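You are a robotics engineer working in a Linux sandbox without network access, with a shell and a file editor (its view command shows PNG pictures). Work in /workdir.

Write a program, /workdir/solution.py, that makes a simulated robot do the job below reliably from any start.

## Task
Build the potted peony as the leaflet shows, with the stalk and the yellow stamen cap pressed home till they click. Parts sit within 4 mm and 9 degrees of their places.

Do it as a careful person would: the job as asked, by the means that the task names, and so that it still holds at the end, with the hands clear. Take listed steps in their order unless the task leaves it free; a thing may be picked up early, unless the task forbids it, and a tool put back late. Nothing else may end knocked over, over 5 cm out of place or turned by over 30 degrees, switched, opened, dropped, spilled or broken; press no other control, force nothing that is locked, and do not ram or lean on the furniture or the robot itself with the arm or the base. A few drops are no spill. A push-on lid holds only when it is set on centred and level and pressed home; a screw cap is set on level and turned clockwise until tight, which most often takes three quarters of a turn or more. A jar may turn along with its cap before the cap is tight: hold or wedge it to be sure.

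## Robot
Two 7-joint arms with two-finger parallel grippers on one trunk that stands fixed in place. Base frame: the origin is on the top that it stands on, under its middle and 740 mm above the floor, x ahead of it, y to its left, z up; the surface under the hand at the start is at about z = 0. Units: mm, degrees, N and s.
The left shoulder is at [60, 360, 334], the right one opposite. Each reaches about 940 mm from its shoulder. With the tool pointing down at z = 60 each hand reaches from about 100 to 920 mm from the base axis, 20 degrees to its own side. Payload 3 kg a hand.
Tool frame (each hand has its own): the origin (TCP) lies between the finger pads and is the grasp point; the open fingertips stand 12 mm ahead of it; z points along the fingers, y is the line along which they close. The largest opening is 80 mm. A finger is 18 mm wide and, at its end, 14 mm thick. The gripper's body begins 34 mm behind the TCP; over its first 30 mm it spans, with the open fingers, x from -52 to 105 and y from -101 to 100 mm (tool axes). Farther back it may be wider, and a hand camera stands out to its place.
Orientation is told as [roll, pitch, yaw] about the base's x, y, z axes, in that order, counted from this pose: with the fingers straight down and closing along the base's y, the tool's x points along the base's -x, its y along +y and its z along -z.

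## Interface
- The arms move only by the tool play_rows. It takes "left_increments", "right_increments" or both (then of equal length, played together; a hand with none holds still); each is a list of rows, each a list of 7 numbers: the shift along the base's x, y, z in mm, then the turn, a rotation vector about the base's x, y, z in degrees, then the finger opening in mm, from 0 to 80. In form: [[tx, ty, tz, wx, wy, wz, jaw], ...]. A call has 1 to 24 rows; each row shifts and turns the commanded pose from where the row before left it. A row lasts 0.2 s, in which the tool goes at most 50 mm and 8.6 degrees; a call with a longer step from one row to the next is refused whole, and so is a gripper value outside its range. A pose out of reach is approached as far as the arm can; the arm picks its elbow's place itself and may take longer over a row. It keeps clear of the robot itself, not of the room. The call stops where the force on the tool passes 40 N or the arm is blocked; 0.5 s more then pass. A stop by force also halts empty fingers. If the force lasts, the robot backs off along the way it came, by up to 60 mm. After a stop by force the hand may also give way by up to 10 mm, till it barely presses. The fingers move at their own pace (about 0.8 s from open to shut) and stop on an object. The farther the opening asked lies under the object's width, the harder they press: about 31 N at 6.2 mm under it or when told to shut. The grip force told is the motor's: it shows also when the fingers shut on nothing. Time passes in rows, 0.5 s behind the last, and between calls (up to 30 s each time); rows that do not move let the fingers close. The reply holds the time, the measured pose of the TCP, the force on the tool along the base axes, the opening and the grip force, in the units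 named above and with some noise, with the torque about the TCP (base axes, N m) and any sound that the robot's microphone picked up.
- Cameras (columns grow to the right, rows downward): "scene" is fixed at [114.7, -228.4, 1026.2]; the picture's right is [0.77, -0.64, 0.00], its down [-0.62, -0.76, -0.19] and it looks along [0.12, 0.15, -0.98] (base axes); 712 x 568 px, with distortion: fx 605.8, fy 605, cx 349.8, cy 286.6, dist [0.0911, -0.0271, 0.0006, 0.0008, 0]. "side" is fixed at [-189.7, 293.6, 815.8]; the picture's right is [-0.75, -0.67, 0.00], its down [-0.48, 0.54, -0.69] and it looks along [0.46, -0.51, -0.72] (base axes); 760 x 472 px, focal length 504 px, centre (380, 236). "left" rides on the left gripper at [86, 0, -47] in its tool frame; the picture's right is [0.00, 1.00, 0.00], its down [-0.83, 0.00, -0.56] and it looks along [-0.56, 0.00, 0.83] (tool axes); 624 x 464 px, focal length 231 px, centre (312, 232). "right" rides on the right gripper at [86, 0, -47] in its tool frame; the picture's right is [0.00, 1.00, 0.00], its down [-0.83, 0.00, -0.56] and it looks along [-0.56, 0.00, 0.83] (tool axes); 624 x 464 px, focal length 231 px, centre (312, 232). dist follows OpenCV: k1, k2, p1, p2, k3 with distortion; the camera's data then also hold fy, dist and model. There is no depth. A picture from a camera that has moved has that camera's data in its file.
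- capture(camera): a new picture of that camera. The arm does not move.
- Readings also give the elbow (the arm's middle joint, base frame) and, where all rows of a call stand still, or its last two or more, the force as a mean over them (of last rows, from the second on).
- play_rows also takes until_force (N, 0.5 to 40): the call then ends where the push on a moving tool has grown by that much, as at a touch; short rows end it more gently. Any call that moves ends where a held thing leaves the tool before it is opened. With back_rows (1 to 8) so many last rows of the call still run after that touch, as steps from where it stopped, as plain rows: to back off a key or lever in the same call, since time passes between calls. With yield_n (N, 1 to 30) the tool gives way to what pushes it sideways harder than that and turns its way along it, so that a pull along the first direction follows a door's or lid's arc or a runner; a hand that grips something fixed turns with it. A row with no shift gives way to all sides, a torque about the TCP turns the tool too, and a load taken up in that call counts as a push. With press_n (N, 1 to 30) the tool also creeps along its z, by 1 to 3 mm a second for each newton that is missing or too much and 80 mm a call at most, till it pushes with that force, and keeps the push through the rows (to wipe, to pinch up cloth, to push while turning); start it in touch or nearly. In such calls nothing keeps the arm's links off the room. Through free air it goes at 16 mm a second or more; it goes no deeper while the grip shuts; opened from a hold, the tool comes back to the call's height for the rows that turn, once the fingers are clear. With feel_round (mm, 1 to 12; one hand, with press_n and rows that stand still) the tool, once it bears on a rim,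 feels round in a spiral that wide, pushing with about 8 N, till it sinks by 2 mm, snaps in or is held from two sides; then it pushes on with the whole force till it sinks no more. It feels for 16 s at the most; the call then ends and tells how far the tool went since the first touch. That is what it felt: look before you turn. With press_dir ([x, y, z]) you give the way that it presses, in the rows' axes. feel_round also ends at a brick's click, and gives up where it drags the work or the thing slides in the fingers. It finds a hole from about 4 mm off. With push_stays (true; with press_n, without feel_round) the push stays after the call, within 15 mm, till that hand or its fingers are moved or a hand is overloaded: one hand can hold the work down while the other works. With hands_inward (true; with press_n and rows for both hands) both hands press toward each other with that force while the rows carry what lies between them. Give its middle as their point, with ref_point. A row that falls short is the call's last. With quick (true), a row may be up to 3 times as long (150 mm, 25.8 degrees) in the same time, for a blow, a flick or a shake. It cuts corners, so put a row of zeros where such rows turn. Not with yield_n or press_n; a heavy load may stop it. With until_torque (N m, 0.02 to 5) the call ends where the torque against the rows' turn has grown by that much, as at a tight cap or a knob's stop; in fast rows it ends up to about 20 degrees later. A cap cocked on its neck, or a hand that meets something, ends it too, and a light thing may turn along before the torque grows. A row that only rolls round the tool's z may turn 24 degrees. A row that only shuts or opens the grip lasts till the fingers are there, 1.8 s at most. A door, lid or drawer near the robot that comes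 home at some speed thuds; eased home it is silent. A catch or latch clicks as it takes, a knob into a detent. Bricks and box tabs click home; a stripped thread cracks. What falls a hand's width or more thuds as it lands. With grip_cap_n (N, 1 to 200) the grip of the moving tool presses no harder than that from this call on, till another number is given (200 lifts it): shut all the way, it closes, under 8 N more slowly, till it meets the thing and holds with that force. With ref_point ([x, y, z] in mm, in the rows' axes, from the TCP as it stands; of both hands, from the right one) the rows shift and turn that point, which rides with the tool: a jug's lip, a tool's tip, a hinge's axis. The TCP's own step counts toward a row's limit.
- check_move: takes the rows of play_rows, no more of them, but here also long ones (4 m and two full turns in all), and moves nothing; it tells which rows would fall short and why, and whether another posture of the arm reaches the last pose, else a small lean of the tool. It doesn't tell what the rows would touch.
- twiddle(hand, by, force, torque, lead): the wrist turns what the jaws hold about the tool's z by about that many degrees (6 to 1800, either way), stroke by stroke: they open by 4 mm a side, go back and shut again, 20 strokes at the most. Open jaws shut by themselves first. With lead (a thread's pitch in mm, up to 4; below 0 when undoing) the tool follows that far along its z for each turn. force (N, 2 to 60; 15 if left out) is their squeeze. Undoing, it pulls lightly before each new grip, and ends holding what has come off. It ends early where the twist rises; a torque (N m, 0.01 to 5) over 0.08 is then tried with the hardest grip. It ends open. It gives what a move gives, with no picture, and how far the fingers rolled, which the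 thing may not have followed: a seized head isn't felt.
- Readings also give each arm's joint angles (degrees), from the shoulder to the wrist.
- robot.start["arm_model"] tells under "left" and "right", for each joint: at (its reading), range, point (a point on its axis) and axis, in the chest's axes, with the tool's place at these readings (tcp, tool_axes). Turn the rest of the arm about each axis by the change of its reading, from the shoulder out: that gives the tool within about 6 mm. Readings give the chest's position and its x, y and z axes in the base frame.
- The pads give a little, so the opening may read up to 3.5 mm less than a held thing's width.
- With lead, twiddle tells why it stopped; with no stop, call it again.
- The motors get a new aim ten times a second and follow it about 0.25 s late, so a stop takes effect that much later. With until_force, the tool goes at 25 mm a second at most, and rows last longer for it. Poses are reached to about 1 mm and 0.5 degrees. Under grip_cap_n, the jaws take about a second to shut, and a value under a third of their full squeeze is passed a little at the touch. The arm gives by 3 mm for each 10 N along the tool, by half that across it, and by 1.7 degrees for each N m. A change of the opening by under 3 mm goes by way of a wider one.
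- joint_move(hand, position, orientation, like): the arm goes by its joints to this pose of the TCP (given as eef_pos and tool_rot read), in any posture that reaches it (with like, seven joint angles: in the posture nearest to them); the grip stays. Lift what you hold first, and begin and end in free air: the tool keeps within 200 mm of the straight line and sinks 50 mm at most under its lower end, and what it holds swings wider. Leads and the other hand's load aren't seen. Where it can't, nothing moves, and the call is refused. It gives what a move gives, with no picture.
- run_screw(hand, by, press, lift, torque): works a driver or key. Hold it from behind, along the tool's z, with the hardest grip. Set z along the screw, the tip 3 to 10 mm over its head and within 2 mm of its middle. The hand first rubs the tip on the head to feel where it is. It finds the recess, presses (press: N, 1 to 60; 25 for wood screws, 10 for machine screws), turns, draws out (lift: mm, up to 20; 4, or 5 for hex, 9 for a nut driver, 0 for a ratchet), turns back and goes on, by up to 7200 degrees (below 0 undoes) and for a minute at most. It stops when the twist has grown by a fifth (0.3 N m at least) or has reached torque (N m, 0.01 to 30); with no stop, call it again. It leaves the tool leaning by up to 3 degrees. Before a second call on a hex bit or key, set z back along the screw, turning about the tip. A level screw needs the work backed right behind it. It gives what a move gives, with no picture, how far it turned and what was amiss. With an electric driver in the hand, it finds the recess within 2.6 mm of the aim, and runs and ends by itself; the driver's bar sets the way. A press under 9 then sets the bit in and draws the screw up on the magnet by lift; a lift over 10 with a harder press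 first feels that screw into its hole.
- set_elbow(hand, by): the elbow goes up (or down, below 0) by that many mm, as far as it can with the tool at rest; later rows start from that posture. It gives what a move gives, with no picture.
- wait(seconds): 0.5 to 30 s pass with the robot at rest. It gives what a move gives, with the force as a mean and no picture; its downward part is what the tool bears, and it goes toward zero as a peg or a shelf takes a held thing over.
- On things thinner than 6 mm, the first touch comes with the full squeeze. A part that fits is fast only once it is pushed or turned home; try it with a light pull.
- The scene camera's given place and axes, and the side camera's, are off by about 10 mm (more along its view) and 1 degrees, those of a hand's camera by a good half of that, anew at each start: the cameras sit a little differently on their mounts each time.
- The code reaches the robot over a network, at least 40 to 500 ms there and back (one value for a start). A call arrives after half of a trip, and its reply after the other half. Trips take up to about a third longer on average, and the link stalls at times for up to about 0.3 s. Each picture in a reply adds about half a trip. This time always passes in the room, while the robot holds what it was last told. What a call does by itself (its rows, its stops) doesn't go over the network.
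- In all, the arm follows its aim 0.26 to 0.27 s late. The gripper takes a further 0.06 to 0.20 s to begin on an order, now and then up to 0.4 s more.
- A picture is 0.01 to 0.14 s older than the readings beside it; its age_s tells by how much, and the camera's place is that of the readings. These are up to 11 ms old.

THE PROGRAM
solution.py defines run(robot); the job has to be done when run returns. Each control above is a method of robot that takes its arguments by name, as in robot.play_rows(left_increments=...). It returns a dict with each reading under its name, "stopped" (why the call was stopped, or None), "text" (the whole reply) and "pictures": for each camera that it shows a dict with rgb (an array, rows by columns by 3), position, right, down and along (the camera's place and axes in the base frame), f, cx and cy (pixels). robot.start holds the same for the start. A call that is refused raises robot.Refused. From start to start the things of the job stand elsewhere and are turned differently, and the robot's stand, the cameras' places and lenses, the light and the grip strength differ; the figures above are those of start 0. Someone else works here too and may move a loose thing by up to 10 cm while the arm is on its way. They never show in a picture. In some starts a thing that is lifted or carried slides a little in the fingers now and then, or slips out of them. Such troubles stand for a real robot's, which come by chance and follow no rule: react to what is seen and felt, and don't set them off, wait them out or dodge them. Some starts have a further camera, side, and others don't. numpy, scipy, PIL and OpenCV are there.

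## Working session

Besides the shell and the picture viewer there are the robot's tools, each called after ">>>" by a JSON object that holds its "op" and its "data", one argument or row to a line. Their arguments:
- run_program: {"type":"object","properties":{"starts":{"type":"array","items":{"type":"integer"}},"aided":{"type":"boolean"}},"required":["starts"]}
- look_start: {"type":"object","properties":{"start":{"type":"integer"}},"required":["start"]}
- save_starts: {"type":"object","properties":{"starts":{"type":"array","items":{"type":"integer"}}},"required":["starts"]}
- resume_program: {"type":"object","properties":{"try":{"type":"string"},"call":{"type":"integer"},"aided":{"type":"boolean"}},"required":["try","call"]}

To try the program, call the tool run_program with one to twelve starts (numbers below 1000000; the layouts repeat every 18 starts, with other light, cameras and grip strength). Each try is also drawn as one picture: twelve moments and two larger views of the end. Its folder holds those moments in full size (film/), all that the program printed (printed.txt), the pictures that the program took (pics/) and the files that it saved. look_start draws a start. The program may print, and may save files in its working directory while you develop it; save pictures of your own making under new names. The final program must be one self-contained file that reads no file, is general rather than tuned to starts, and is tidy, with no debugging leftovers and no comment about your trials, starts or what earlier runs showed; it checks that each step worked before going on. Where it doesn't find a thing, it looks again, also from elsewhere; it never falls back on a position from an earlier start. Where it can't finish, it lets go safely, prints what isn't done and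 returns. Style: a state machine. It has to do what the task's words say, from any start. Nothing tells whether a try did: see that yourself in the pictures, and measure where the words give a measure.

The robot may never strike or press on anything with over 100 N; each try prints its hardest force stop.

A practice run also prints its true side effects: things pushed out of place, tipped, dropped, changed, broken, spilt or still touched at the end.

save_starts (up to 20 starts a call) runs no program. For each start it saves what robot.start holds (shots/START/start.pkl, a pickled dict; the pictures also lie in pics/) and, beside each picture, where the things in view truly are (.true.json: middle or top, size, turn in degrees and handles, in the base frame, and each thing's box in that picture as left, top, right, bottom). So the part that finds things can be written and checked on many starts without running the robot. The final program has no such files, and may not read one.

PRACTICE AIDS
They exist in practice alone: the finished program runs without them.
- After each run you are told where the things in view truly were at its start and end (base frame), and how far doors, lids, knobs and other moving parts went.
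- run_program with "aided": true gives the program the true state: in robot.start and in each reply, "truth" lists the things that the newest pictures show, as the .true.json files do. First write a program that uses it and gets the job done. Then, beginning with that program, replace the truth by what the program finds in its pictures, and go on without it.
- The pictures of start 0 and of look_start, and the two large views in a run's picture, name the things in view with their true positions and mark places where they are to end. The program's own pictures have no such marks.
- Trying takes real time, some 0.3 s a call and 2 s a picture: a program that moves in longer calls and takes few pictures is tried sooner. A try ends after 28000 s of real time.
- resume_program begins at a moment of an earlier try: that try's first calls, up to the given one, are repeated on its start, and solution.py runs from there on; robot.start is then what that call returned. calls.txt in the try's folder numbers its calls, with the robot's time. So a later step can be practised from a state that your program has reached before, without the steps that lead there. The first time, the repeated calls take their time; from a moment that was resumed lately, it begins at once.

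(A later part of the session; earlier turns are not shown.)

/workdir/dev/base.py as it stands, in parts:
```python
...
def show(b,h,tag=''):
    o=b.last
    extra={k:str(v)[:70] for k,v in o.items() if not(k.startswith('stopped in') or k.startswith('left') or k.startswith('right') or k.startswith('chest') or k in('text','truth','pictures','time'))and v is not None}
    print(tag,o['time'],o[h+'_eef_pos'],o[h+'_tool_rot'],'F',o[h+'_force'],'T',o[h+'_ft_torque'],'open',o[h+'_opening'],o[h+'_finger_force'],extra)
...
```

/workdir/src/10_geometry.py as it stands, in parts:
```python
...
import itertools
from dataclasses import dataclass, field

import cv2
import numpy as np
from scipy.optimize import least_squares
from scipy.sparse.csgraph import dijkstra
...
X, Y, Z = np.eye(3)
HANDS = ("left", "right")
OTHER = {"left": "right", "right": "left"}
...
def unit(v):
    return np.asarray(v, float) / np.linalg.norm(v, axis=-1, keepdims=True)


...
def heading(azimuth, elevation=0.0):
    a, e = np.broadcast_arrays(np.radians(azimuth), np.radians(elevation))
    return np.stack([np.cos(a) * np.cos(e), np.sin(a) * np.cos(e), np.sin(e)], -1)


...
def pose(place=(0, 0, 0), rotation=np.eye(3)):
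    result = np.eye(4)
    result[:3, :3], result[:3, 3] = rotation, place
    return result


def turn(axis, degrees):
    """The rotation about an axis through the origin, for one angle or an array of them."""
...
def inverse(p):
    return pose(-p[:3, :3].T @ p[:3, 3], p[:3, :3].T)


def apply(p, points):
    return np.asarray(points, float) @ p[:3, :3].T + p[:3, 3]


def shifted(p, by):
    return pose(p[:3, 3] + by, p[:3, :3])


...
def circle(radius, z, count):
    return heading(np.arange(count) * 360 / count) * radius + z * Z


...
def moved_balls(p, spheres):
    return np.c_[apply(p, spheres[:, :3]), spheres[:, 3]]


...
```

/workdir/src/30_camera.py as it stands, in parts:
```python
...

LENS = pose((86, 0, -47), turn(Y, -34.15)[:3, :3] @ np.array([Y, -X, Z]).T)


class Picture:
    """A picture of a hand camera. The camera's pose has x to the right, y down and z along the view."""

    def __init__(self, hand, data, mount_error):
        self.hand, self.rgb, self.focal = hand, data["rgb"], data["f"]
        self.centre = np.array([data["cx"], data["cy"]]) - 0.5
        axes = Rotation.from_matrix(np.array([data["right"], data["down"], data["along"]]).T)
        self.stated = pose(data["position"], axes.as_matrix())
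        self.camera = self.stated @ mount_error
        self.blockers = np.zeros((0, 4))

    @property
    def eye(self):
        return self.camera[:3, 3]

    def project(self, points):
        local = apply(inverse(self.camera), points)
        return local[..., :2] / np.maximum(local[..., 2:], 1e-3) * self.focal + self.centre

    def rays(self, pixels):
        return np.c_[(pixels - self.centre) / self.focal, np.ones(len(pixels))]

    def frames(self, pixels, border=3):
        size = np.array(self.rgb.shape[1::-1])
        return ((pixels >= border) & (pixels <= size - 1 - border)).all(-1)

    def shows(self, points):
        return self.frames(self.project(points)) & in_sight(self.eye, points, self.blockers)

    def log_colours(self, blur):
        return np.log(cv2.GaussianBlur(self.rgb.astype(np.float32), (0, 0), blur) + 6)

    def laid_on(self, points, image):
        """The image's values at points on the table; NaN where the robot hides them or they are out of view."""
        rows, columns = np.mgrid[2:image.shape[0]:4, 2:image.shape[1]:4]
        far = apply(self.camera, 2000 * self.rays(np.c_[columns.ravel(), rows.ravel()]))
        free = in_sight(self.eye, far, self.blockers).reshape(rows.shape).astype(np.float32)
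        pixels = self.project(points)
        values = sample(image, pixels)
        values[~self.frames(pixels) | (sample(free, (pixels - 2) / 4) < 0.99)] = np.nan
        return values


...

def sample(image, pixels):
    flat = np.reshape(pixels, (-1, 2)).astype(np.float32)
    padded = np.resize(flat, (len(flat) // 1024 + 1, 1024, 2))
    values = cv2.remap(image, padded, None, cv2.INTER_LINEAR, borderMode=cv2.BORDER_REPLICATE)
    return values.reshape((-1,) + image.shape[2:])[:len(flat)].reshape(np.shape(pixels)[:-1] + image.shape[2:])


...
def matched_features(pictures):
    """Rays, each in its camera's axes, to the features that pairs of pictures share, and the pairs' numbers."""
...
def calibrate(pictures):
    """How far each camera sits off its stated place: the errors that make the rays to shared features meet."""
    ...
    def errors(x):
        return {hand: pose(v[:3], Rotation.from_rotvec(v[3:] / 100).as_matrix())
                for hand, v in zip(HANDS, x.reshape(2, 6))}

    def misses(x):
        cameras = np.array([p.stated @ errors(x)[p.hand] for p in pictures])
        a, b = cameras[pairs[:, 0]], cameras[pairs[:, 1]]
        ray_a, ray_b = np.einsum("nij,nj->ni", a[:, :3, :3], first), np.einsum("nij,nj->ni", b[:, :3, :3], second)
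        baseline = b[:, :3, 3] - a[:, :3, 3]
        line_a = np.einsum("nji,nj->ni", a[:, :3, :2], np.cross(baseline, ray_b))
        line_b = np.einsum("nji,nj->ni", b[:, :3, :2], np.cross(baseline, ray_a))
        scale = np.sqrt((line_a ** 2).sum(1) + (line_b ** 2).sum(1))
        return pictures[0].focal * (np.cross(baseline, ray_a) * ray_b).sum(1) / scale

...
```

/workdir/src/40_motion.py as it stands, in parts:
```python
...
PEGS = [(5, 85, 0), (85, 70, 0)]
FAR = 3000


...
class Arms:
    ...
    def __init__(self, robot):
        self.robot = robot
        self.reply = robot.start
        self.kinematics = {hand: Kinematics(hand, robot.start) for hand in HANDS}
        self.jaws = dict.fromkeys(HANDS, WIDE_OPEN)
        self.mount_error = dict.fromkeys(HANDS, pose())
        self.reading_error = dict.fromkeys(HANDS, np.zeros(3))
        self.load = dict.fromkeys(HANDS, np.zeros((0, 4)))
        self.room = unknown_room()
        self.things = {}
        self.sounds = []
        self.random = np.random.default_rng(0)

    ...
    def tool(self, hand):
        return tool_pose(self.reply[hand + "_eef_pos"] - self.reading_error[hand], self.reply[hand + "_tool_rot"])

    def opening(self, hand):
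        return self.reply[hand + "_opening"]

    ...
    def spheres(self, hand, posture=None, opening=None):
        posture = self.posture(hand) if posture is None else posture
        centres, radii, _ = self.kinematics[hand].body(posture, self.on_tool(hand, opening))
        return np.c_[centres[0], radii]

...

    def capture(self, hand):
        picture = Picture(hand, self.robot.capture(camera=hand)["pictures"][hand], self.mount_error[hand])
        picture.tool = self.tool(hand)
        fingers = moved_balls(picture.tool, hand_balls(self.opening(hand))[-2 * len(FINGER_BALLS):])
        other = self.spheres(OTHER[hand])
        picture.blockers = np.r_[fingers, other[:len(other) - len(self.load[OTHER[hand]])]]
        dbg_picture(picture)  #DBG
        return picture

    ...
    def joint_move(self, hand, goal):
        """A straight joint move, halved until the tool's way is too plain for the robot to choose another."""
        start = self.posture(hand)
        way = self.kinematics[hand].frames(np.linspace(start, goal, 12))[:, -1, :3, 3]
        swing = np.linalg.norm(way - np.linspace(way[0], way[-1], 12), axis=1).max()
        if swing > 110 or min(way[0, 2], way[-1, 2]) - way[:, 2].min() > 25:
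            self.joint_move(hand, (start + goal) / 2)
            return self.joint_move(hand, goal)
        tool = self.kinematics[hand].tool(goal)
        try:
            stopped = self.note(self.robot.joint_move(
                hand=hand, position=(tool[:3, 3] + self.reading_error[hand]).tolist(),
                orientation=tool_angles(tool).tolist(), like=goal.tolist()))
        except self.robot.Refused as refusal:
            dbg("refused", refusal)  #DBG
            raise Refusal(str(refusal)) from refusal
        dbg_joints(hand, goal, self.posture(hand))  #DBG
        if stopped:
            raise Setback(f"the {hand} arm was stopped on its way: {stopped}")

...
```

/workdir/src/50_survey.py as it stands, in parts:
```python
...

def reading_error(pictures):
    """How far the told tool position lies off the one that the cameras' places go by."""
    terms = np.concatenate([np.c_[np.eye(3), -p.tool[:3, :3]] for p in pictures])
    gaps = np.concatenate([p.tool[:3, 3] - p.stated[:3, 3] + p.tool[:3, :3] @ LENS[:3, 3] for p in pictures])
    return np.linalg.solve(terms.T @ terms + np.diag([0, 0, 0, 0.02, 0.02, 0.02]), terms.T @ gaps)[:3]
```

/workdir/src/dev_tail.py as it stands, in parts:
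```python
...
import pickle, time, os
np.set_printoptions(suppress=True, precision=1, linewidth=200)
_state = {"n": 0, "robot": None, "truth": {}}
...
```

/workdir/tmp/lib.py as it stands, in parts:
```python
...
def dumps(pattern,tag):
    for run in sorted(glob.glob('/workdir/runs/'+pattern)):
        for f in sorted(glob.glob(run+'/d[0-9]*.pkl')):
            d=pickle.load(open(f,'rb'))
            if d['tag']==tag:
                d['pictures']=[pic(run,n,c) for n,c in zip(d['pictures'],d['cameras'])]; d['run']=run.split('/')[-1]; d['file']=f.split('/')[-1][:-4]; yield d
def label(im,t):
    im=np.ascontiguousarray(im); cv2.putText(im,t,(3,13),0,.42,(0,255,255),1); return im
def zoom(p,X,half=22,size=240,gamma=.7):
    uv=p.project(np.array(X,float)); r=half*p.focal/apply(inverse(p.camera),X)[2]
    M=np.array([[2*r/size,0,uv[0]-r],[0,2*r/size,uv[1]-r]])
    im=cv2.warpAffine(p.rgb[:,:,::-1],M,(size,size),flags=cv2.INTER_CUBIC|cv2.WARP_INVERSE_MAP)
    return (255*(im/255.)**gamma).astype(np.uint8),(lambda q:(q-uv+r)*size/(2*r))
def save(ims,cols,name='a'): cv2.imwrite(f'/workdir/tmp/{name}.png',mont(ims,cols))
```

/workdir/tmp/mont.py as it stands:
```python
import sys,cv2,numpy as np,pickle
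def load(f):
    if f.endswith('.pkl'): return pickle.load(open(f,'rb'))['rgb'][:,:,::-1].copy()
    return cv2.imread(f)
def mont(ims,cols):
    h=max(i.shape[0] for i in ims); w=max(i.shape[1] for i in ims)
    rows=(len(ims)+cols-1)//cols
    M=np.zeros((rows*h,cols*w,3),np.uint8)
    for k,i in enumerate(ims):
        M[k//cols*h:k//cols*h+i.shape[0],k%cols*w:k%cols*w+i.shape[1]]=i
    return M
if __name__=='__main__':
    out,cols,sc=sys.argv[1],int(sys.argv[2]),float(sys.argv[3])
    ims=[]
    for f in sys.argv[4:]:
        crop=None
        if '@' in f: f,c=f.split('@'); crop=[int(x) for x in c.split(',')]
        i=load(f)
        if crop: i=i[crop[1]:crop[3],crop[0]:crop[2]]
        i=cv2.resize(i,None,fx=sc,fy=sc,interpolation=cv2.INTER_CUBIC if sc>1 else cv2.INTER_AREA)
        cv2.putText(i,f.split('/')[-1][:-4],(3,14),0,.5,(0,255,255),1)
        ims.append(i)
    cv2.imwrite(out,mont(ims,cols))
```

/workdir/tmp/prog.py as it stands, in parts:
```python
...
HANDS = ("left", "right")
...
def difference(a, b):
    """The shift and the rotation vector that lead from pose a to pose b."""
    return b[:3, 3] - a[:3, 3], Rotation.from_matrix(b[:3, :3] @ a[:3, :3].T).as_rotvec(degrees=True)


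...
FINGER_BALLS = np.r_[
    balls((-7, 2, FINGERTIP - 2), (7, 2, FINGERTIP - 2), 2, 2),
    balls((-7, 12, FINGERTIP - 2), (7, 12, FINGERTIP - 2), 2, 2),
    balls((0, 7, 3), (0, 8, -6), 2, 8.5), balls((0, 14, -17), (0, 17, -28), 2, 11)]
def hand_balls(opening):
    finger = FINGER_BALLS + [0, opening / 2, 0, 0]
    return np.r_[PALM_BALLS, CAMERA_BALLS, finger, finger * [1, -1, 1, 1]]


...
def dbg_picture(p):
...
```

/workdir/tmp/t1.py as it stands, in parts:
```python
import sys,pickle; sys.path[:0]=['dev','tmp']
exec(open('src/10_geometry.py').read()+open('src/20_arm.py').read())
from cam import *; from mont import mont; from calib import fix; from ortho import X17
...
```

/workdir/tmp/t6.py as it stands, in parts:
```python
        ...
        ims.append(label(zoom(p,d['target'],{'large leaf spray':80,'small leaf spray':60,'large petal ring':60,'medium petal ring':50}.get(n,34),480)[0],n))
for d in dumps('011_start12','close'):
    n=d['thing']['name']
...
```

View /workdir/tmp/a.png

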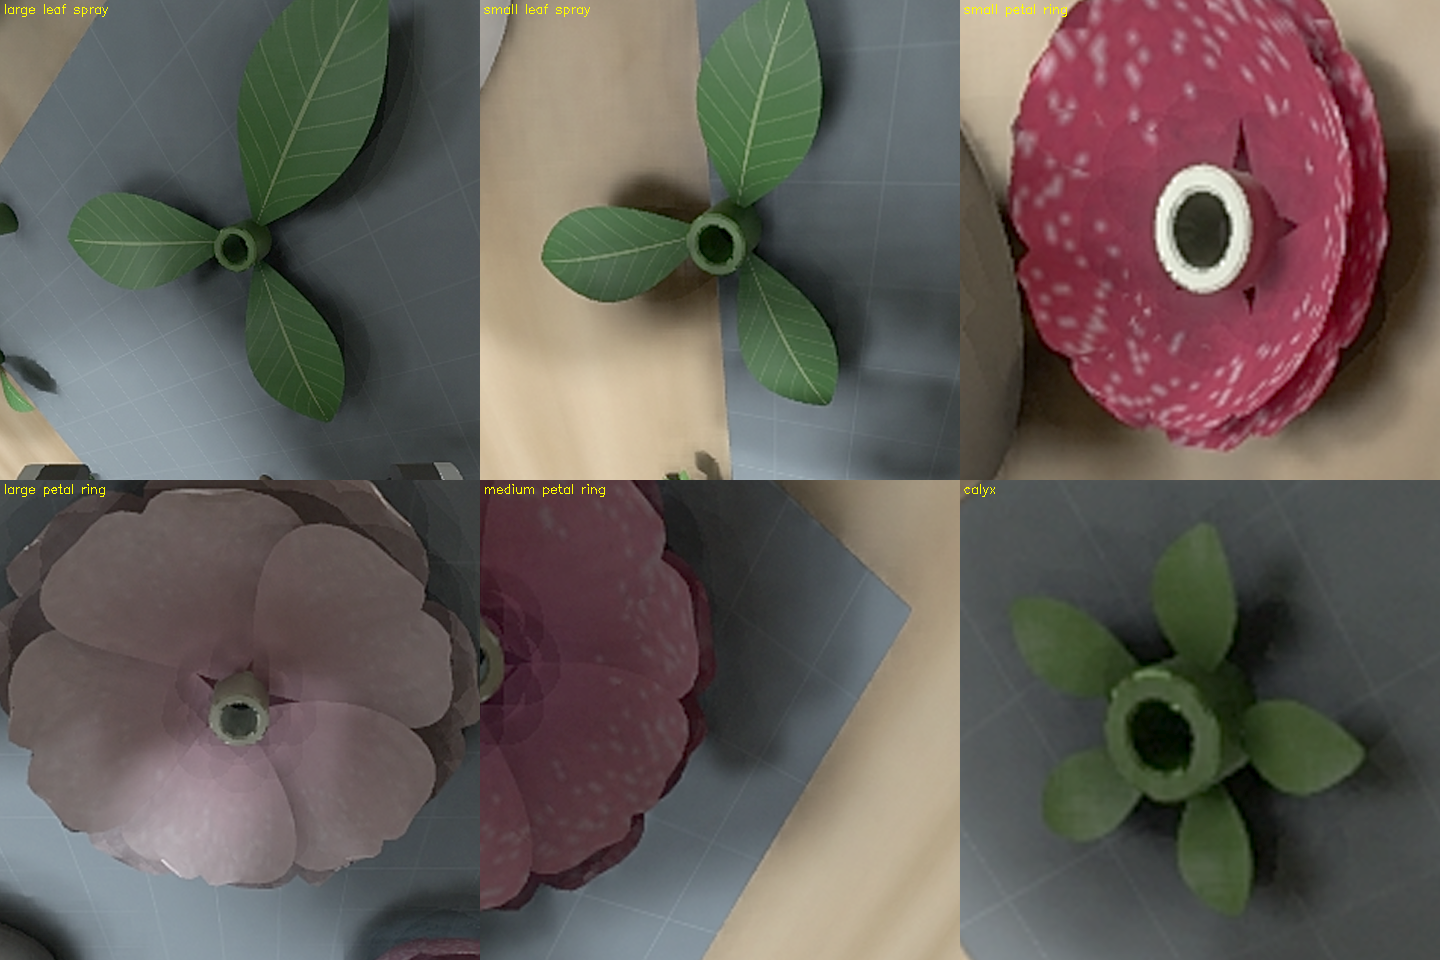

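```bash
cd /workdir; python3 - <<'E'
import re
s=open('src/30_camera.py').read()
old=s[s.index('class Picture:'):s.index('def sample(image, pixels):')]
new='''class Picture:
    """A picture of a hand camera. The camera's pose has x to the right, y down and z along the view."""

    def __init__(self, hand, data, mount_error, tool, blockers):
        self.hand, self.rgb, self.focal, self.tool, self.blockers = hand, data["rgb"], data["f"], tool, blockers
        self.centre = np.array([data["cx"], data["cy"]]) - 0.5
        axes = Rotation.from_matrix(np.array([data["right"], data["down"], data["along"]]).T)
        self.stated = pose(data["position"], axes.as_matrix())
        self.camera = self.stated @ mount_error

    @property
    def eye(self):
        return self.camera[:3, 3]

    def project(self, points):
        local = apply(inverse(self.camera), points)
        return local[..., :2] / np.maximum(local[..., 2:], 1e-3) * self.focal + self.centre

    def rays(self, pixels):
        return np.c_[(pixels - self.centre) / self.focal, np.ones(len(pixels))]

    @cached_property
    def free_range(self):
        """How far the view is free of the robot, at every third pixel."""
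        rows, columns = np.mgrid[1:self.rgb.shape[0]:3, 1:self.rgb.shape[1]:3]
        rays = unit(self.rays(np.c_[columns.ravel(), rows.ravel()])) @ self.camera[:3, :3].T
        ranges = free_ranges(self.eye, rays, self.blockers).reshape(rows.shape).astype(np.float32)
        ranges[rows > self.rgb.shape[0] - PALM_ROWS] = 0
        ranges[[0, -1]] = ranges[:, [0, -1]] = 0
        return cv2.erode(ranges, np.ones((2, 2)))

    def shows(self, points):
        return np.linalg.norm(points - self.eye, axis=-1) < sample(self.free_range, (self.project(points) - 1) / 3)

    def chroma(self):
        """The logarithms of red and of blue over green."""
        logs = np.log(cv2.GaussianBlur(self.rgb.astype(np.float32), (0, 0), 0.8) + 6)
        return logs[..., [0, 2]] - logs[..., [1]]

    @cached_property
    def slopes(self):
        """How fast each colour changes to the right and downward, for the brightness there."""
        smooth = cv2.GaussianBlur(self.rgb.astype(np.float32), (0, 0), 0.7)
        level = 8 * (cv2.GaussianBlur(smooth.mean(2), (0, 0), 2)[..., None] + 25)
        return [cv2.Sobel(smooth, -1, dx, 1 - dx) / level for dx in (1, 0)]

    @cached_property
    def edges(self):
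        """Cosine and sine of twice the direction across the edge at each pixel; near nought where there is none."""
        dx, dy = self.slopes
        xx, yy, xy = (dx * dx).sum(2), (dy * dy).sum(2), (dx * dy).sum(2)
        around = cv2.GaussianBlur(xx + yy, (0, 0), 1.5)
        return np.dstack([xx - yy, 2 * xy]) / (0.6 * (xx + yy) + 0.4 * around + FAINT ** 2)[..., None]

    @cached_property
    def wide_edges(self):
        return 2 * cv2.GaussianBlur(self.edges, (0, 0), 2.5)


def free_ranges(eye, rays, blockers):
    """How far each ray of unit length goes before it meets one of the spheres."""
    offsets = blockers[:, :3] - eye
    along = rays @ offsets.T
    inside = blockers[:, 3] ** 2 - (offsets ** 2).sum(1) + along ** 2
    return np.where((inside > 0) & (along > 0), along - np.sqrt(np.abs(inside)), FAR).min(-1)


'''
s=s.replace(old,new).replace("LENS = pose((86","PALM_ROWS = 28\nFAINT = 0.035\nLENS = pose((86")
open('src/30_camera.py','w').write(s)
s=open('src/10_geometry.py').read()
s=s.replace("from dataclasses import dataclass, field\n","from dataclasses import dataclass, field\nfrom functools import cached_property\n").replace('HANDS = (','FAR = 3000\nHANDS = (')
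open('src/10_geometry.py','w').write(s)
s=open('src/40_motion.py').read()
s=s.replace("FAR = 3000\n","")
old=s[s.index('    def capture(self, hand):'):s.index('        dbg_picture(picture)')]
new='''    def capture(self, hand):
        tool, other = self.tool(hand), self.spheres(OTHER[hand])
        fingers = moved_balls(tool, hand_balls(self.opening(hand))[-2 * len(FINGER_BALLS):])
        blockers = np.r_[fingers, other[:len(other) - len(self.load[OTHER[hand]])]]
        picture = Picture(hand, self.robot.capture(camera=hand)["pictures"][hand], self.mount_error[hand], tool, blockers)
'''
s=s.replace(old,new)
open('src/40_motion.py','w').write(s)
E
cat > src/34_outline.py <<'E'
# ---------------------------------------------------------------------------------------------------- outlines

SPACING = 1.3


@dataclass
class Outline:
    """Points on a part's edges, in the part's frame.

    A point shows if one of its two faces is turned to the camera. One with a side lies on the left or right
    silhouette of a round wall. The slack tells how far the true edge may lie off the point.
    """
    points: np.ndarray
    tangents: np.ndarray
    faces: np.ndarray
    sides: np.ndarray
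    slack: np.ndarray

    def __add__(self, other):
        return Outline(*[np.concatenate(pair) for pair in zip(vars(self).values(), vars(other).values())])

    def seen(self, picture, poses):
        """For each pose: the points, their pixels, the direction across the edge there, and which of them show."""
        rotations, places = poses[:, :3, :3], poses[:, None, :3, 3]
        eye = (picture.eye - places) @ rotations
        grazing = self.points[:, 0] / np.hypot(eye[..., 0], eye[..., 1])
        round_by = np.arctan2(eye[..., 1], eye[..., 0]) + self.sides * np.arccos(np.clip(grazing, -1, 1))
        on_wall = heading(np.degrees(round_by)) * self.points[:, :1] + self.points * Z
        local = np.where(self.sides[:, None] == 0, self.points, on_wall)
        points = local @ rotations.transpose(0, 2, 1) + places
        pixels = picture.project(points)
        along = picture.project(points + 0.1 * self.tangents @ rotations.transpose(0, 2, 1)) - pixels
        across = along[..., ::-1] * [1, -1] / (np.linalg.norm(along, axis=-1, keepdims=True) + 1e-9)
        facing = np.einsum("pni,nki->pnk", unit(eye - local), self.faces).max(-1) > 0.08
        return points, pixels, across, np.where(self.sides == 0, facing, grazing < 0.5) & picture.shows(points)


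def rim(radius, z, face, outward=True, slack=0.15):
    """A round edge of an end face that looks up (1) or down (-1); an outward one also shows from the side."""
    radial = circle(1, 0, min(60, int(2 * np.pi * radius / SPACING)))
    end = np.tile(face * Z, (len(radial), 1))
    return Outline(radius * radial + z * Z, np.cross(Z, radial), np.stack([end, radial if outward else end], 1),
                   np.zeros(len(radial)), np.full(len(radial), slack))


def wall(radius, bottom, top, slack=0.15):
    heights = np.linspace(bottom + 1, top - 1, min(30, int((top - bottom) / SPACING))).repeat(2)
    count = len(heights)
    return Outline(radius * X + heights[:, None] * Z, np.tile(Z, (count, 1)), np.zeros((count, 2, 3)),
                   np.resize([1, -1], count), np.full(count, slack))


def tube(radius, bore, bottom, top):
    return (rim(radius, top, 1) + rim(bore, top, 1, False) + wall(radius, bottom, top)
            + rim(radius, bottom, -1) + rim(bore, bottom, -1, False))


def leaves(margin, count, slack=0.3):
    """Leaves all round, the first along x, from points on one margin of it."""
    curve = CubicSpline(np.linspace(0, 1, len(margin)), margin)
    shares = np.linspace(0.08, 0.95, int(margin[-1][0] / 4) + 3)
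    copies = [turn(Z, 360 * k / count)[:3, :3] * [1, side, 1] for k in range(count) for side in (1, -1)]
    points = np.concatenate([curve(shares) @ c.T for c in copies])
    return Outline(points, np.concatenate([unit(curve(shares, 1)) @ c.T for c in copies]),
                   np.tile([Z, -Z], (len(points), 1, 1)), np.zeros(len(points)), np.full(len(points), slack))


def doubled(across):
    return np.stack([across[..., 0] ** 2 - across[..., 1] ** 2, 2 * across[..., 0] * across[..., 1]], -1)


def agreement(outline, pictures, poses, wide=False):
    """How well edges in the pictures run along the outline at each pose: the sum, and over how many points."""
    total, count = 0, 0
    for picture in pictures:
        _, pixels, across, shown = outline.seen(picture, poses)
        likeness = (sample(picture.wide_edges if wide else picture.edges, pixels) * doubled(across)).sum(-1)
        total, count = total + (likeness * shown).sum(1), count + shown.sum(1)
    return total, count


def best_shift(outline, pictures, guess, reach):
    """The guess shifted, within the reach along each axis, to where the outline fits best, and its merit."""
    shifts = np.stack(np.meshgrid(*[np.linspace(-r, r, 2 * int(r / 0.7) + 1) for r in reach]), -1).reshape(-1, 3)
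    pivot, merits = apply(guess, outline.points[0] * Z), np.zeros(len(shifts))
    for picture in pictures:
        _, pixels, across, shown = [a[0] for a in outline.seen(picture, guess[None])]
        if not shown.any():
            continue
        moves = np.clip(picture.project(pivot + shifts) - picture.project(pivot), -100, 100)
        corner, start = np.floor(pixels[shown].min(0)), np.floor(moves.min(0))
        spots = np.round(pixels[shown] - corner).astype(int)
        stencil = np.zeros((*(spots.max(0)[::-1] + 1), 2), np.float32)
        np.add.at(stencil, (spots[:, 1], spots[:, 0]), doubled(across[shown]))
        size = (spots.max(0) + moves.max(0) - start).astype(int) + 3
        window = cv2.warpAffine(picture.edges, np.c_[np.eye(2), -corner - start], tuple(size))
        merits += sample(cv2.matchTemplate(window, stencil, cv2.TM_CCORR), moves - start) - 0.3 * shown.sum()
    return merits.max(), shifted(guess, shifts[merits.argmax()])


def turned_about(p, pivot, rotations):
    """The pose turned about a point on its z, by each of the rotations in its own axes."""
    return p @ pose(pivot * Z) @ rotations @ pose(-pivot * Z)


def leanings(most, step):
    """Rotations that lean z in all directions, by up to so many degrees."""
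    return np.array([pose()] + [turn(heading(azimuth), float(step * k)) for k in range(1, int(most / step) + 1)
                                for azimuth in np.arange(6 * k) * 60 / k])


def refine(outline, pictures, guess, firmness):
    """The pose that lays the outline on the nearest edges; its axis stays within about so many degrees."""
    found, steps = guess, np.arange(-5, 5.1, 0.5)
    for width in 2.5, 2, 1.5, 1.2, 1, 1, 1:
        pivot = apply(found, outline.points[0] * Z)
        terms, misses = [np.diag([0.3] * 3 + [0] * 3), np.c_[np.zeros((3, 3)), np.eye(3) * 57 / firmness]], [np.zeros(3)]
        misses.append(np.cross(found[:3, 2], guess[:3, 2]) * 57 / firmness)
        for picture in pictures:
            points, pixels, across, shown = [a[0] for a in outline.seen(picture, found[None])]
            points, pixels, across = points[shown], pixels[shown], across[shown]
            lines = pixels[:, None] + steps[:, None] * across[:, None]
            dx, dy = [sample(slope, lines) * across[:, None, [k]] for k, slope in enumerate(picture.slopes)]
            strength = np.linalg.norm(dx + dy, axis=-1)
            before, peak, after = strength[:, :-2], strength[:, 1:-1], strength[:, 2:]
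            offsets = steps[1:-1] + 0.25 * (after - before) / np.maximum(2 * peak - before - after, 1e-6)
            rates = np.stack([((picture.project(points + 0.01 * axis) - pixels) * across).sum(1) * 100
                              for axis in np.eye(3)], 1)
            slack = np.hypot(outline.slack[shown] * np.linalg.norm(rates, axis=1), 0.3)[:, None]
            trust = ((peak >= before) & (peak > after)) * peak ** 2 / (peak ** 2 + FAINT ** 2) \
                * np.exp(-0.5 * (offsets / (2 * width * slack)) ** 2)
            pick = np.arange(len(points)), trust.argmax(1)
            weights = np.sqrt(trust[pick]) / slack[:, 0] / 3
            terms.append(np.c_[rates, np.cross(points - pivot, rates)] * weights[:, None])
            misses.append(offsets[pick] * weights)
        step = np.linalg.lstsq(np.concatenate(terms), np.concatenate(misses), rcond=None)[0]
        found = pose(pivot + step[:3], Rotation.from_rotvec(step[3:]).as_matrix()) @ pose(-pivot) @ found
    return found


E
sed -i 's/^from scipy.optimize import least_squares/from scipy.interpolate import CubicSpline\nfrom scipy.optimize import least_squares/' src/10_geometry.py
cat >> tmp/lib.py <<'E'
def overlay(p,outline,P,half=22,size=240,X=None,text=''):
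    X=apply(P,outline.points[0]*Z) if X is None else X
    im,m=zoom(p,X,half,size); im=np.ascontiguousarray(im)
    _,px,_,sh=outline.seen(p,P[None])
    for q in m(px[0][sh[0]]): cv2.circle(im,(int(q[0]*4),int(q[1]*4)),3,(255,0,255) if outline.__dict__.get('c') is None else (0,255,255),-1,shift=2)
    return label(im,text)
def tpose(t,h):
    c=np.array(t['centre'],float)
    if 'spray' in t['name']: c-=heading(t['yaw'])*(17 if 'large' in t['name'] else 12)
    c[2]=t['foot_top_z'][0]
    return pose(c)@turn(Z,float(t['yaw']))
E
cat > tmp/t7.py <<'E'
exec(open('/workdir/tmp/lib.py').read())
H={'large leaf spray':(7,16),'small leaf spray':(7,16),'calyx':(8,14),'large petal ring':(7,16),'medium petal ring':(7,16),'small petal ring':(7,16),'stem sleeve':(7,25)}
ims=[]
for d in dumps('011*','close'):
    t=d['thing']; n=t['name']
    if n not in H or t['tilt']>3: continue
    r,h=H[n]; o=rim(r,h,1)+rim(4.7,h,1,False); full=o+wall(r,h-8,h)
    t0=time.time()
    m,P=best_shift(full,d['pictures'],tpose(t,h),(12,12,6))
    P=refine(full,d['pictures'],P,.3); a,c=agreement(full,d['pictures'],P[None])
    rs=[]
    for r0 in (r,4.7):
        g=np.arange(-1,1.01,.05); sc=[]
        for e in g:
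            oo=rim(r0+e,h,1); v=0
            for p in d['pictures']:
                _,px,ac,sh=oo.seen(p,P[None]); v+=np.linalg.norm(sum(sample(s,px[0])*ac[0][:,[k]] for k,s in enumerate(p.slopes)),axis=1).mean()
            sc.append(v)
        rs.append(r0+g[np.argmax(sc)])
    print(d['run'][4:],n,'%.0f %.2f'%(m,a[0]/c[0]),P[:3,3]-tpose(t,h)[:3,3],t['foot_top_z'],np.array2string(np.array(rs),precision=2),'%.2f'%(time.time()-t0))
E
python3 tmp/t7.py | sort -k2,4
```

```text
Traceback (most recent call last):
  File "/workdir/tmp/t7.py", line 10, in <module>
    P=refine(full,d['pictures'],P,.3); a,c=agreement(full,d['pictures'],P[None])
  File "<string>", line 534, in refine
numpy.linalg.LinAlgError: Incompatible dimensions
```

```bash
cd /workdir; python3 - <<'E'
s=open('src/34_outline.py').read()
s=s.replace('''        terms, misses = [np.diag([0.3] * 3 + [0] * 3), np.c_[np.zeros((3, 3)), np.eye(3) * 57 / firmness]], [np.zeros(3)]
        misses.append(np.cross(found[:3, 2], guess[:3, 2]) * 57 / firmness)
''','''        terms = [np.diag([0.3] * 3 + [57 / firmness] * 3)]
        misses = [np.zeros(3), np.cross(found[:3, 2], guess[:3, 2]) * 57 / firmness]
''').replace('''terms = [np.diag([0.3] * 3 + [57 / firmness] * 3)]''','''axis = np.outer(found[:3, 2], found[:3, 2])
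        terms = [np.eye(3, 6) * 0.3, np.c_[np.zeros((3, 3)), (np.eye(3) - axis) * 57 / firmness + 5 * axis]]''').replace("for axis in np.eye(3)], 1)","for way in np.eye(3)], 1)").replace("0.01 * axis","0.01 * way")
open('src/34_outline.py','w').write(s)
E
python3 tmp/t7.py | sort -k2,4
```

```text
start12 calyx 83 0.91 [-2.6  0.8 -0.3] [8.0, 22.0] [8.4  4.75] 0.53
start0 calyx 89 0.90 [ 0.1 -2.4  0.1] [8.0, 22.0] [8.35 4.7 ] 0.58
start0 large leaf spray -30 0.07 [ 1.7 -1.2  3.8] [8.0, 28.0] [6.75 4.95] 0.62
start1 large leaf spray 75 0.93 [-0.3 -1.6  0.2] [8.0, 28.0] [7.15 4.75] 0.57
start12 large leaf spray 64 0.79 [-1.5 -2.2  0.3] [8.0, 28.0] [7.2 4.6] 0.42
start0 large petal ring 63 0.77 [-0.6  1.  -1. ] [8.0, 41.0] [7.4 4.7] 0.70
start1 large petal ring 63 0.80 [-0.8  0.5 -0.9] [8.0, 41.0] [7.4  4.75] 0.52
start12 large petal ring 85 0.94 [ 1.1 -0.2 -0.5] [8.0, 41.0] [7.35 4.5 ] 0.61
start0 medium petal ring 83 0.91 [-0.8  0.9 -1.5] [0.0, 33.0] [7.55 4.6 ] 0.57
start1 medium petal ring -17 0.17 [-6.   2.1  2.8] [8.0, 41.0] [7.  5.5] 0.42
start12 medium petal ring 93 0.99 [ 0.7  0.6 -0.7] [0.0, 33.0] [7.5  4.55] 0.54
start0 small leaf spray 78 0.93 [ 0.5 -0.4 -0.3] [8.0, 27.0] [7.2  4.55] 0.45
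start1 small leaf spray 83 0.98 [ 0.9  0.9 -0.1] [8.0, 27.0] [7.25 4.65] 0.54
start12 small leaf spray 74 0.86 [-0.6 -0.7 -0.7] [0.0, 19.0] [7.45 4.55] 0.53
start0 small petal ring 76 0.83 [-0.2  2.1 -1.8] [0.0, 27.0] [7.7 4.6] 0.56
start1 small petal ring 78 0.94 [ 1.3  1.3 -0.4] [0.0, 27.0] [7.5 4.5] 0.50
start12 stem sleeve 64 0.85 [ 1.2 -0.4 -0.9] [8.0, 33.0] [6.85 4.65] 0.55
start12 stem sleeve 71 0.89 [-0.8 -0.4 -0.4] [0.0, 25.0] [6.8 4.6] 0.65
start0 stem sleeve 75 0.88 [ 0.3  0.8 -2. ] [8.0, 33.0] [7.1 4.8] 0.62
start1 stem sleeve 80 0.94 [0.7 0.7 0.3] [8.0, 33.0] [6.85 4.55] 0.52
start1 stem sleeve 83 1.00 [-0.9  0.2 -0.7] [8.0, 33.0] [7.1  4.75] 0.58
```

```bash
cd /workdir; cat > tmp/t8.py <<'E'
exec(open('/workdir/tmp/lib.py').read())
H={'large leaf spray':(7,16),'small leaf spray':(7,16),'calyx':(8,14),'large petal ring':(7,16),'medium petal ring':(7,16),'small petal ring':(7,16),'stem sleeve':(7,25)}
for run in ('011_start0','011_start1'):
    sv=next(dumps(run,'survey')); cl=list(dumps(run,'close'))
    ps=sv['pictures']+[p for d in cl for p in d['pictures']]
    E0=calibrate(sv['pictures']); E=calibrate(ps)
    for p in ps: p.camera=p.stated@E[p.hand]
    for d in cl:
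        t=d['thing']; n=t['name']
        if n not in H or t['tilt']>3: continue
        r,h=H[n]; o=rim(r,h,1)+rim(4.7,h,1,False); full=o+wall(r,h-8,h)
        m,P=best_shift(full,d['pictures'],tpose(t,h),(12,12,6))
        P=refine(full,d['pictures'],P,.3); a,c=agreement(full,d['pictures'],P[None])
        print(d['run'][4:],d['pictures'][0].hand,n,'%.0f %.2f'%(m,a[0]/c[0]),P[:3,3]-tpose(t,h)[:3,3])
E
sed -i 's/precision=1, linewidth/precision=2, linewidth/' src/dev_tail.py; python3 tmp/t8.py
```

```text
[ c] calibration 5915 0.48 [ 1.54  3.67  7.1  -0.2   0.15 -0.94 -1.48 -2.97 12.35  0.76  0.95 -0.79]
[ c] calibration 13852 0.24 [ 1.57  3.66  7.13 -0.2   0.15 -0.95 -1.69 -2.98 12.58  0.76  1.01 -0.8 ]Traceback (most recent call last):
  File "/workdir/tmp/t8.py", line 6, in <module>
    E0=calibrate(sv['pictures']); E=calibrate(ps)
                                    ~~~~~~~~~^^^^
  File "<string>", line 395, in calibrate
Setback: the cameras' pictures do not agree
```

```bash
cd /workdir; cat > tmp/t8.py <<'E'
exec(open('/workdir/tmp/lib.py').read())
H={'large leaf spray':(7,16),'small leaf spray':(7,16),'calyx':(8,14),'large petal ring':(7,16),'medium petal ring':(7,16),'small petal ring':(7,16),'stem sleeve':(7,25)}
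for run in ('011_start0','011_start1','011_start12'):
    sv=next(dumps(run,'survey')); cl=list(dumps(run,'close'))
    ps=sv['pictures']+[p for d in cl for p in d['pictures']]
    pairs,first,second=matched_features(ps)
    hand=np.array([HANDS.index(p.hand) for p in ps]); ST=np.array([p.stated for p in ps])
    def cams(x):
        E=np.array([pose(v[:3],Rotation.from_rotvec(v[3:]/100).as_matrix()) for v in x[:12].reshape(2,6)])
        C=ST@E[hand]; C[hand==1,:3,3]+=x[12:15]; return C
    def ray(r,h,x):
        r=r.copy(); rr=(r[:,:2]**2).sum(1); r[:,:2]*=(1+x[15:17][h]/100+x[17:19][h]/100*rr)[:,None]; return r
    def misses(x):
        C=cams(x); a,b=C[pairs[:,0]],C[pairs[:,1]]
        ra,rb=np.einsum("nij,nj->ni",a[:,:3,:3],ray(first,hand[pairs[:,0]],x)),np.einsum("nij,nj->ni",b[:,:3,:3],ray(second,hand[pairs[:,1]],x))
        bl=b[:,:3,3]-a[:,:3,3]
        la=np.einsum("nji,nj->ni",a[:,:3,:2],np.cross(bl,rb)); lb=np.einsum("nji,nj->ni",b[:,:3,:2],np.cross(bl,ra))
        return ps[0].focal*(np.cross(bl,ra)*rb).sum(1)/np.sqrt((la**2).sum(1)+(lb**2).sum(1))
    x=np.zeros(19)
    for name,idx in (('mount',range(12)),('+base',range(15)),('+f',list(range(12))+[15,16]),('+f+k',list(range(12))+[15,16,17,18]),('all',range(19))):
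        idx=list(idx); x[12:]=0
        def f(y):
            z=x.copy(); z[idx]=y; return misses(z)
        for tol in (3,1,.3) if name=='mount' else (.3,):
            r=least_squares(f,x[idx],loss='cauchy',f_scale=tol); x[idx]=r.x
        m=np.abs(misses(x)); print(run[4:],name,'%.0f'%r.cost,(m<.2).sum(),(m<.5).sum(),x)
E
python3 tmp/t8.py
```

```text
start0 mount 4803 1832 3308 [ 1.57  3.66  7.13 -0.2   0.15 -0.95 -1.69 -2.98 12.58  0.76  1.01 -0.8   0.    0.    0.    0.    0.    0.    0.  ]
start0 +base 4760 2255 3737 [ 1.6   3.78  6.89 -0.2   0.1  -0.98 -1.54 -2.74 13.18  0.86  0.97 -0.85  0.56 -1.61  0.75  0.    0.    0.    0.  ]
start0 +f 4800 1866 3330 [ 1.36  3.72  7.53 -0.18  0.21 -0.95 -1.74 -2.71 11.47  0.83  1.03 -0.81  0.    0.    0.    0.16 -0.44  0.    0.  ]
start0 +f+k 4797 1898 3339 [ 1.46  3.73  7.2  -0.18  0.17 -0.95 -1.91 -2.65 10.47  0.84  1.09 -0.79  0.    0.    0.    0.08 -0.48 -0.07 -0.4 ]
start0 all 4757 2299 3734 [ 1.68  3.83  6.03 -0.19  0.07 -0.98 -1.68 -2.71 12.17  0.85  1.03 -0.84  0.58 -1.64  0.69 -0.25 -0.26 -0.12 -0.16]
start1 mount 3192 1616 3172 [ 1.53 -0.09  3.42 -1.13  0.17  0.49  5.42 -4.84  8.32  1.17  0.31  0.62  0.    0.    0.    0.    0.    0.    0.  ]
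start1 +base 3106 2543 3961 [ 1.53 -0.09  2.46 -1.16  0.18  0.37  5.27 -5.21  9.57  1.16  0.39  0.45  1.5   0.3   1.03  0.    0.    0.    0.  ]
start1 +f 3185 1598 3230 [ 1.5   0.04  3.99 -1.08  0.18  0.48  5.11 -5.06  6.86  1.08  0.44  0.62  0.    0.    0.    0.23 -0.72  0.    0.  ]
start1 +f+k 3181 1621 3242 [ 1.6  -0.01  3.62 -1.1   0.15  0.48  4.51 -4.95  5.83  1.09  0.64  0.64  0.    0.    0.    0.14 -0.84 -0.02 -0.46]
start1 all 3105 2534 3969 [ 1.57 -0.07  2.32 -1.16  0.17  0.37  5.28 -5.19  9.48  1.16  0.39  0.45  1.49  0.3   1.   -0.07  0.01  0.01 -0.05]
start12 mount 5352 1480 2947 [ 9.59  1.33 -6.36 -0.33  0.17 -0.65  1.55 -3.33 -2.08 -0.29 -0.71 -0.77  0.    0.    0.    0.    0.    0.    0.  ]
start12 +base 5297 2180 3434 [ 9.41  1.51 -6.16 -0.24  0.18 -0.57  1.65 -3.37 -2.36 -0.32 -0.77 -0.64 -1.7   0.17  0.43  0.    0.    0.    0.  ]
start12 +f 5347 1516 2957 [ 9.77  1.38 -8.06 -0.34  0.12 -0.67  1.53 -3.3  -2.86 -0.28 -0.71 -0.75  0.    0.    0.   -0.61 -0.24  0.    0.  ]
start12 +f+k 5346 1508 2960 [ 9.75  1.36 -8.01 -0.35  0.13 -0.67  1.52 -3.33 -2.82 -0.29 -0.7  -0.75  0.    0.    0.   -0.69 -0.24  0.12  0.02]
start12 all 5294 2161 3443 [ 9.39  1.56 -6.32 -0.22  0.18 -0.57  1.61 -3.34 -3.18 -0.32 -0.75 -0.64 -1.72  0.15  0.4  -0.09 -0.28  0.05 -0.02]
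```

```bash
cd /workdir; grep -h reading runs/011_start{0,1,12}/printed.txt; python3 - <<'E'
exec(open('/workdir/tmp/lib.py').read())
for run in ('011_start0','011_start1','011_start12'):
    sv=next(dumps(run,'survey')); cl=list(dumps(run,'close'))
    for h in HANDS:
        ps=[p for p in sv['pictures'] if p.hand==h]
        terms = np.concatenate([np.c_[np.eye(3), -p.tool[:3, :3]] for p in ps])
        gaps = np.concatenate([p.tool[:3, 3] - p.stated[:3, 3] + p.tool[:3, :3] @ LENS[:3, 3] for p in ps])
        x=np.linalg.solve(terms.T @ terms + np.diag([0, 0, 0, 0.02, 0.02, 0.02]), terms.T @ gaps)
        print(run,h,x,(gaps-terms@x).std(), np.array([difference(p.tool@LENS,p.stated)[1] for p in ps]).mean(0), np.array([difference(p.tool@LENS,p.stated)[1] for p in ps]).std(0))
E
```

```text
[68.6 c58] reading {'left': array([-1. ,  0.7, -0.1]), 'right': array([-0.3, -1. ,  0.7])}
[4.8 c4] STOPPED play_rows stopped in row 3 (right hand): the force on the tool passed its limit at 40 N (the readings are from after the None
[68.0 c60] reading {'left': array([-0.8, -0.7, -0.3]), 'right': array([ 0.5, -0.3,  0.9])}
[7.0 c4] STOPPED play_rows stopped in row 4 (right hand): the force on the tool passed its limit at 40 N (the readings are from after the None
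[74.2 c56] reading {'left': array([ 1. ,  0.6, -0.1]), 'right': array([-0.7,  0.7,  0.8])}
011_start0 left [-1.    0.68 -0.09 -0.14 -0.01 -0.49] 0.11369848477687461 [ 0.05  0.01 -0.04] [0.05 0.05 0.04]
011_start0 right [-0.26 -0.98  0.66 -0.29 -0.19 -0.36] 0.17946456125599905 [ 0.06  0.   -0.03] [0.08 0.05 0.03]
011_start1 left [-0.79 -0.69 -0.28 -0.16  0.   -0.37] 0.12599358641358 [-0.03 -0.02  0.02] [0.03 0.05 0.03]
011_start1 right [ 0.54 -0.34  0.93  0.02  0.14 -0.53] 0.14155966079366686 [-0.01 -0.05  0.03] [0.06 0.07 0.04]
011_start12 left [ 0.96  0.59 -0.13 -0.15 -0.03 -0.45] 0.14274337688717562 [ 0.08 -0.09 -0.05] [0.05 0.05 0.02]
011_start12 right [-0.73  0.69  0.77 -0.25  0.05 -0.43] 0.1281361689595162 [ 0.09 -0.1  -0.01] [0.04 0.05 0.03]
```

```bash
cd /workdir; cat > tmp/t8.py <<'E'
exec(open('/workdir/tmp/lib.py').read())
H={'large leaf spray':(7,16),'small leaf spray':(7,16),'calyx':(8,14),'large petal ring':(7,16),'medium petal ring':(7,16),'small petal ring':(7,16),'stem sleeve':(7,25)}
for run in ('011_start0','011_start1','011_start12'):
    sv=next(dumps(run,'survey')); cl=list(dumps(run,'close'))
    re={h:reading_error([p for p in sv['pictures'] if p.hand==h]) for h in HANDS}
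    cp=[p for d in cl for p in d['pictures']]
    for p in cp: p.tool=shifted(p.tool,re[p.hand])
    ps=sv['pictures']+cp
    for p in ps: p.s0=p.stated
    for mode in 'ab':
        for p in ps: p.stated=shifted(p.s0,re[p.hand]) if mode=='a' else p.tool@LENS
        E=calibrate(sv['pictures'])
        for p in ps: p.camera=p.stated@E[p.hand]
        out=[]
        for d in cl:
            t=d['thing']; n=t['name']
            if n not in H or t['tilt']>3: continue
            r,h=H[n]; o=rim(r,h,1)+rim(4.7,h,1,False); full=o+wall(r,h-8,h)
            m,P=best_shift(full,d['pictures'],tpose(t,h),(12,12,6))
            P=refine(full,d['pictures'],P,.3); a,c=agreement(full,d['pictures'],P[None])
            if m>20: out.append(d['pictures'][0].hand[0]+str((P[:3,3]-tpose(t,h)[:3,3]).round(1)))
        print(*out)
E
python3 tmp/t8.py
```

```text
[ c] calibration 5915 0.55 [ 1.58  3.54  6.8  -0.28  0.1  -0.97 -1.77 -2.91 13.3   0.81  1.04 -0.86]
l[-0.6  0.4 -0.6] l[-0.9 -1.7 -0.1] r[ 0.3 -0.  -0.9] r[-0.6  0.3 -0.3] r[-0.8 -0.2 -0.7] r[-0.3  1.2 -0.7]
[ c] calibration 5915 0.55 [ 1.33  4.09  6.64 -0.34  0.24 -0.88 -2.05 -2.53 13.    0.68  1.1  -0.7 ]
l[-0.6  0.3 -0.9] l[-0.8 -1.7  0.4] r[-0.1  0.2 -0.5] r[-0.6  0.4 -0.2] r[-0.9 -0.4 -0.8] r[-0.3  1.1 -0.8]
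[ c] calibration 5541 0.59 [ 1.46 -0.18  2.35 -1.19  0.2   0.38  5.16 -5.25  9.66  1.14  0.41  0.47]
l[-1.2 -2.1 -0.7] l[-0.1 -0.2 -0.5] l[-0.2  0.4 -0.8] l[ 0.3  1.1 -0.3] r[-0.6 -0.1 -0. ] r[-0.4  0.3 -0.2]
[ c] calibration 5541 0.57 [ 1.58  0.34  2.51 -1.26  0.16  0.4   5.54 -4.91  9.6   1.04  0.36  0.49]
l[-1.  -2.2 -0. ] l[-0.1  0.  -0. ] l[ 0.   0.2 -0.4] l[ 0.4  1.  -0.4] r[ 0.1 -0.  -0.6] r[-0.   0.1 -0. ]
[ c] calibration 5929 0.49 [ 9.5   1.61 -6.24 -0.21  0.15 -0.58  1.54 -3.31 -1.91 -0.3  -0.74 -0.67]
l[-0.7 -1.7  0.4] l[ 0.3  0.2 -0.2] l[ 0.4 -0.  -0.5] l[-1.7  1.1 -0.1] r[ 0.5  0.3 -0.2] r[0.3 0.4 0.1] r[-0.1  1.4  0. ]
[ c] calibration 5929 0.49 [ 9.27  1.92 -6.65 -0.32  0.24 -0.47  1.36 -3.19 -2.64 -0.51 -0.66 -0.59]
l[-0.6 -1.8  0.2] l[ 0.   0.1 -0.4] l[ 0.3 -0.1 -0.6] l[-2.   0.9 -0.5] r[ 0.2  0.  -0.8] r[0. 0. 0.] r[-0.2  1.  -0.4]
```

```bash
cd /workdir; python3 - <<'E'
s=open('src/30_camera.py').read()
s=s.replace('''        axes = Rotation.from_matrix(np.array([data["right"], data["down"], data["along"]]).T)
        self.stated = pose(data["position"], axes.as_matrix())
        self.camera = self.stated @ mount_error
''','''        self.camera = tool @ LENS @ mount_error
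''').replace("p.stated @ errors(x)[p.hand]","p.tool @ LENS @ errors(x)[p.hand]")
open('src/30_camera.py','w').write(s)
s=open('src/40_motion.py').read()
s=s.replace("        self.reading_error = dict.fromkeys(HANDS, np.zeros(3))\n","").replace(' - self.reading_error[hand]','').replace("position=(tool[:3, 3] + self.reading_error[hand]).tolist(),\n                orientation","position=tool[:3, 3].tolist(), orientation")
open('src/40_motion.py','w').write(s)
s=open('src/50_survey.py').read()
s=s[:s.index('def reading_error')]
open('src/50_survey.py','w').write(s)
E
cat > tmp/fix011.py <<'E'
exec(open('/workdir/tmp/lib.py').read())
def reading_error(pictures):
    terms = np.concatenate([np.c_[np.eye(3), -p.tool[:3, :3]] for p in pictures])
    gaps = np.concatenate([p.tool[:3, 3] - p.stated[:3, 3] + p.tool[:3, :3] @ LENS[:3, 3] for p in pictures])
    return np.linalg.solve(terms.T @ terms + np.diag([0, 0, 0, 0.02, 0.02, 0.02]), terms.T @ gaps)[:3]
for run in ('011_start0','011_start1','011_start12'):
    sv=next(dumps(run,'survey')); cl=list(dumps(run,'close'))
    re={h:reading_error([p for p in sv['pictures'] if p.hand==h]) for h in HANDS}
    for d in cl:
        for p in d['pictures']: p.tool=shifted(p.tool,re[p.hand])
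    E=calibrate(sv['pictures'])
    for d in [sv]+cl:
        f=f"/workdir/runs/{run}/{d['file']}.pkl"; o=pickle.load(open(f,'rb')); o['cameras']=[p.tool@LENS@E[p.hand] for p in d['pictures']]; pickle.dump(o,open(f,'wb'))
E
python3 tmp/fix011.py
cat > tmp/t9.py <<'E'
exec(open('/workdir/tmp/lib.py').read())
from scipy.optimize import minimize
G={'large leaf spray':(7.2,16,3,[(7,1,8),(20,9,13),(33,15,17),(46,17,19),(59,13,19),(72,0,18)]),
   'small leaf spray':(7.2,16,3,[(7,1,8),(16,7,12),(25,11,15),(34,12,17),(43,9,18),(52,0,18)]),
   'calyx':(8.3,14,5,[(8,2,6),(12,4,7),(16,5,8),(20,4.7,8),(23.5,3,8),(27,0,8)])}
ims=[]
for n,(r,h,k,m) in G.items():
    inst=[]
    for d in dumps('011*','close'):
        t=d['thing']
        if t['name']!=n or t['tilt']>3: continue
        full=rim(r,h,1)+rim(4.65,h,1,False)+wall(r,h-8,h)
        s,P=best_shift(full,d['pictures'],tpose(t,h),(12,12,3))
        if s>20: inst.append([d['pictures'],refine(full,d['pictures'],P,.1)])
    m=np.array(m,float)
    def mk(x):
        q=m.copy(); q[:5,1]=x[:5]; q[:,2]=x[5:11]; q[:,0]=np.linspace(m[0,0],x[11],6); return q
    x=np.r_[m[:5,1],m[:,2],m[5,0],np.zeros(len(inst))]
    def cost(x,wide):
        o=leaves(mk(x),k); v=0
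        for (ps,P),a in zip(inst,x[12:]):
            t,c=agreement(o,ps,(P@turn(Z,a))[None],wide); v-=t[0]/c[0]
        return v/len(inst)+0.002*(np.diff(x[5:11],3)**2).sum()
    rng=np.random.default_rng(0)
    for wide,sig in (True,2.),(False,.5):
        s=np.full(len(x),sig)
        for it in range(14):
            xs=x+s*rng.normal(size=(60,len(x))); c=np.array([cost(y,wide) for y in xs]); e=xs[np.argsort(c)[:10]]; s=.5*s+.5*np.sqrt(((e-x)**2).mean(0)); x=e.mean(0)
    print(n,cost(x,False),mk(x).round(1).tolist(),x[12:])
    for (ps,P),a in list(zip(inst,x[12:]))[:1]:
        for p in ps: ims.append(overlay(p,leaves(mk(x),k),P@turn(Z,a),x[11]*1.15,420,apply(P,10*Z)))
save(ims,3)
E
time python3 tmp/t9.py
```

```text
[ c] calibration 5915 0.55 [ 1.33  4.09  6.64 -0.34  0.24 -0.88 -2.05 -2.53 13.    0.68  1.1  -0.7 ]
[ c] calibration 5541 0.57 [ 1.58  0.34  2.51 -1.26  0.16  0.4   5.54 -4.91  9.6   1.04  0.36  0.49]
[ c] calibration 5929 0.49 [ 9.27  1.92 -6.65 -0.32  0.24 -0.47  1.36 -3.19 -2.64 -0.51 -0.66 -0.59]
large leaf spray -0.9400234406840157 [[7.0, 1.8, 5.7], [19.9, 9.8, 11.3], [32.8, 15.9, 16.1], [45.7, 16.9, 19.1], [58.6, 11.7, 19.7], [71.5, 0.0, 18.1]] [-0.84 -0.87]
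small leaf spray -0.7199056328708309 [[7.0, 1.3, 5.4], [15.7, 7.3, 10.5], [24.4, 11.6, 14.7], [33.2, 13.0, 17.7], [41.9, 9.7, 19.0], [50.6, 0.0, 18.8]] [-0.29  0.29 -0.42]
calyx -0.638368520521135 [[8.0, -5.5, 7.1], [11.8, 4.1, 8.9], [15.5, 5.6, 10.4], [19.3, 5.7, 11.6], [23.0, 4.1, 12.2], [26.8, 0.0, 11.5]] [-0.66 -0.01]
real	0m39.856s
user	0m40.697s
sys	0m1.167s
```

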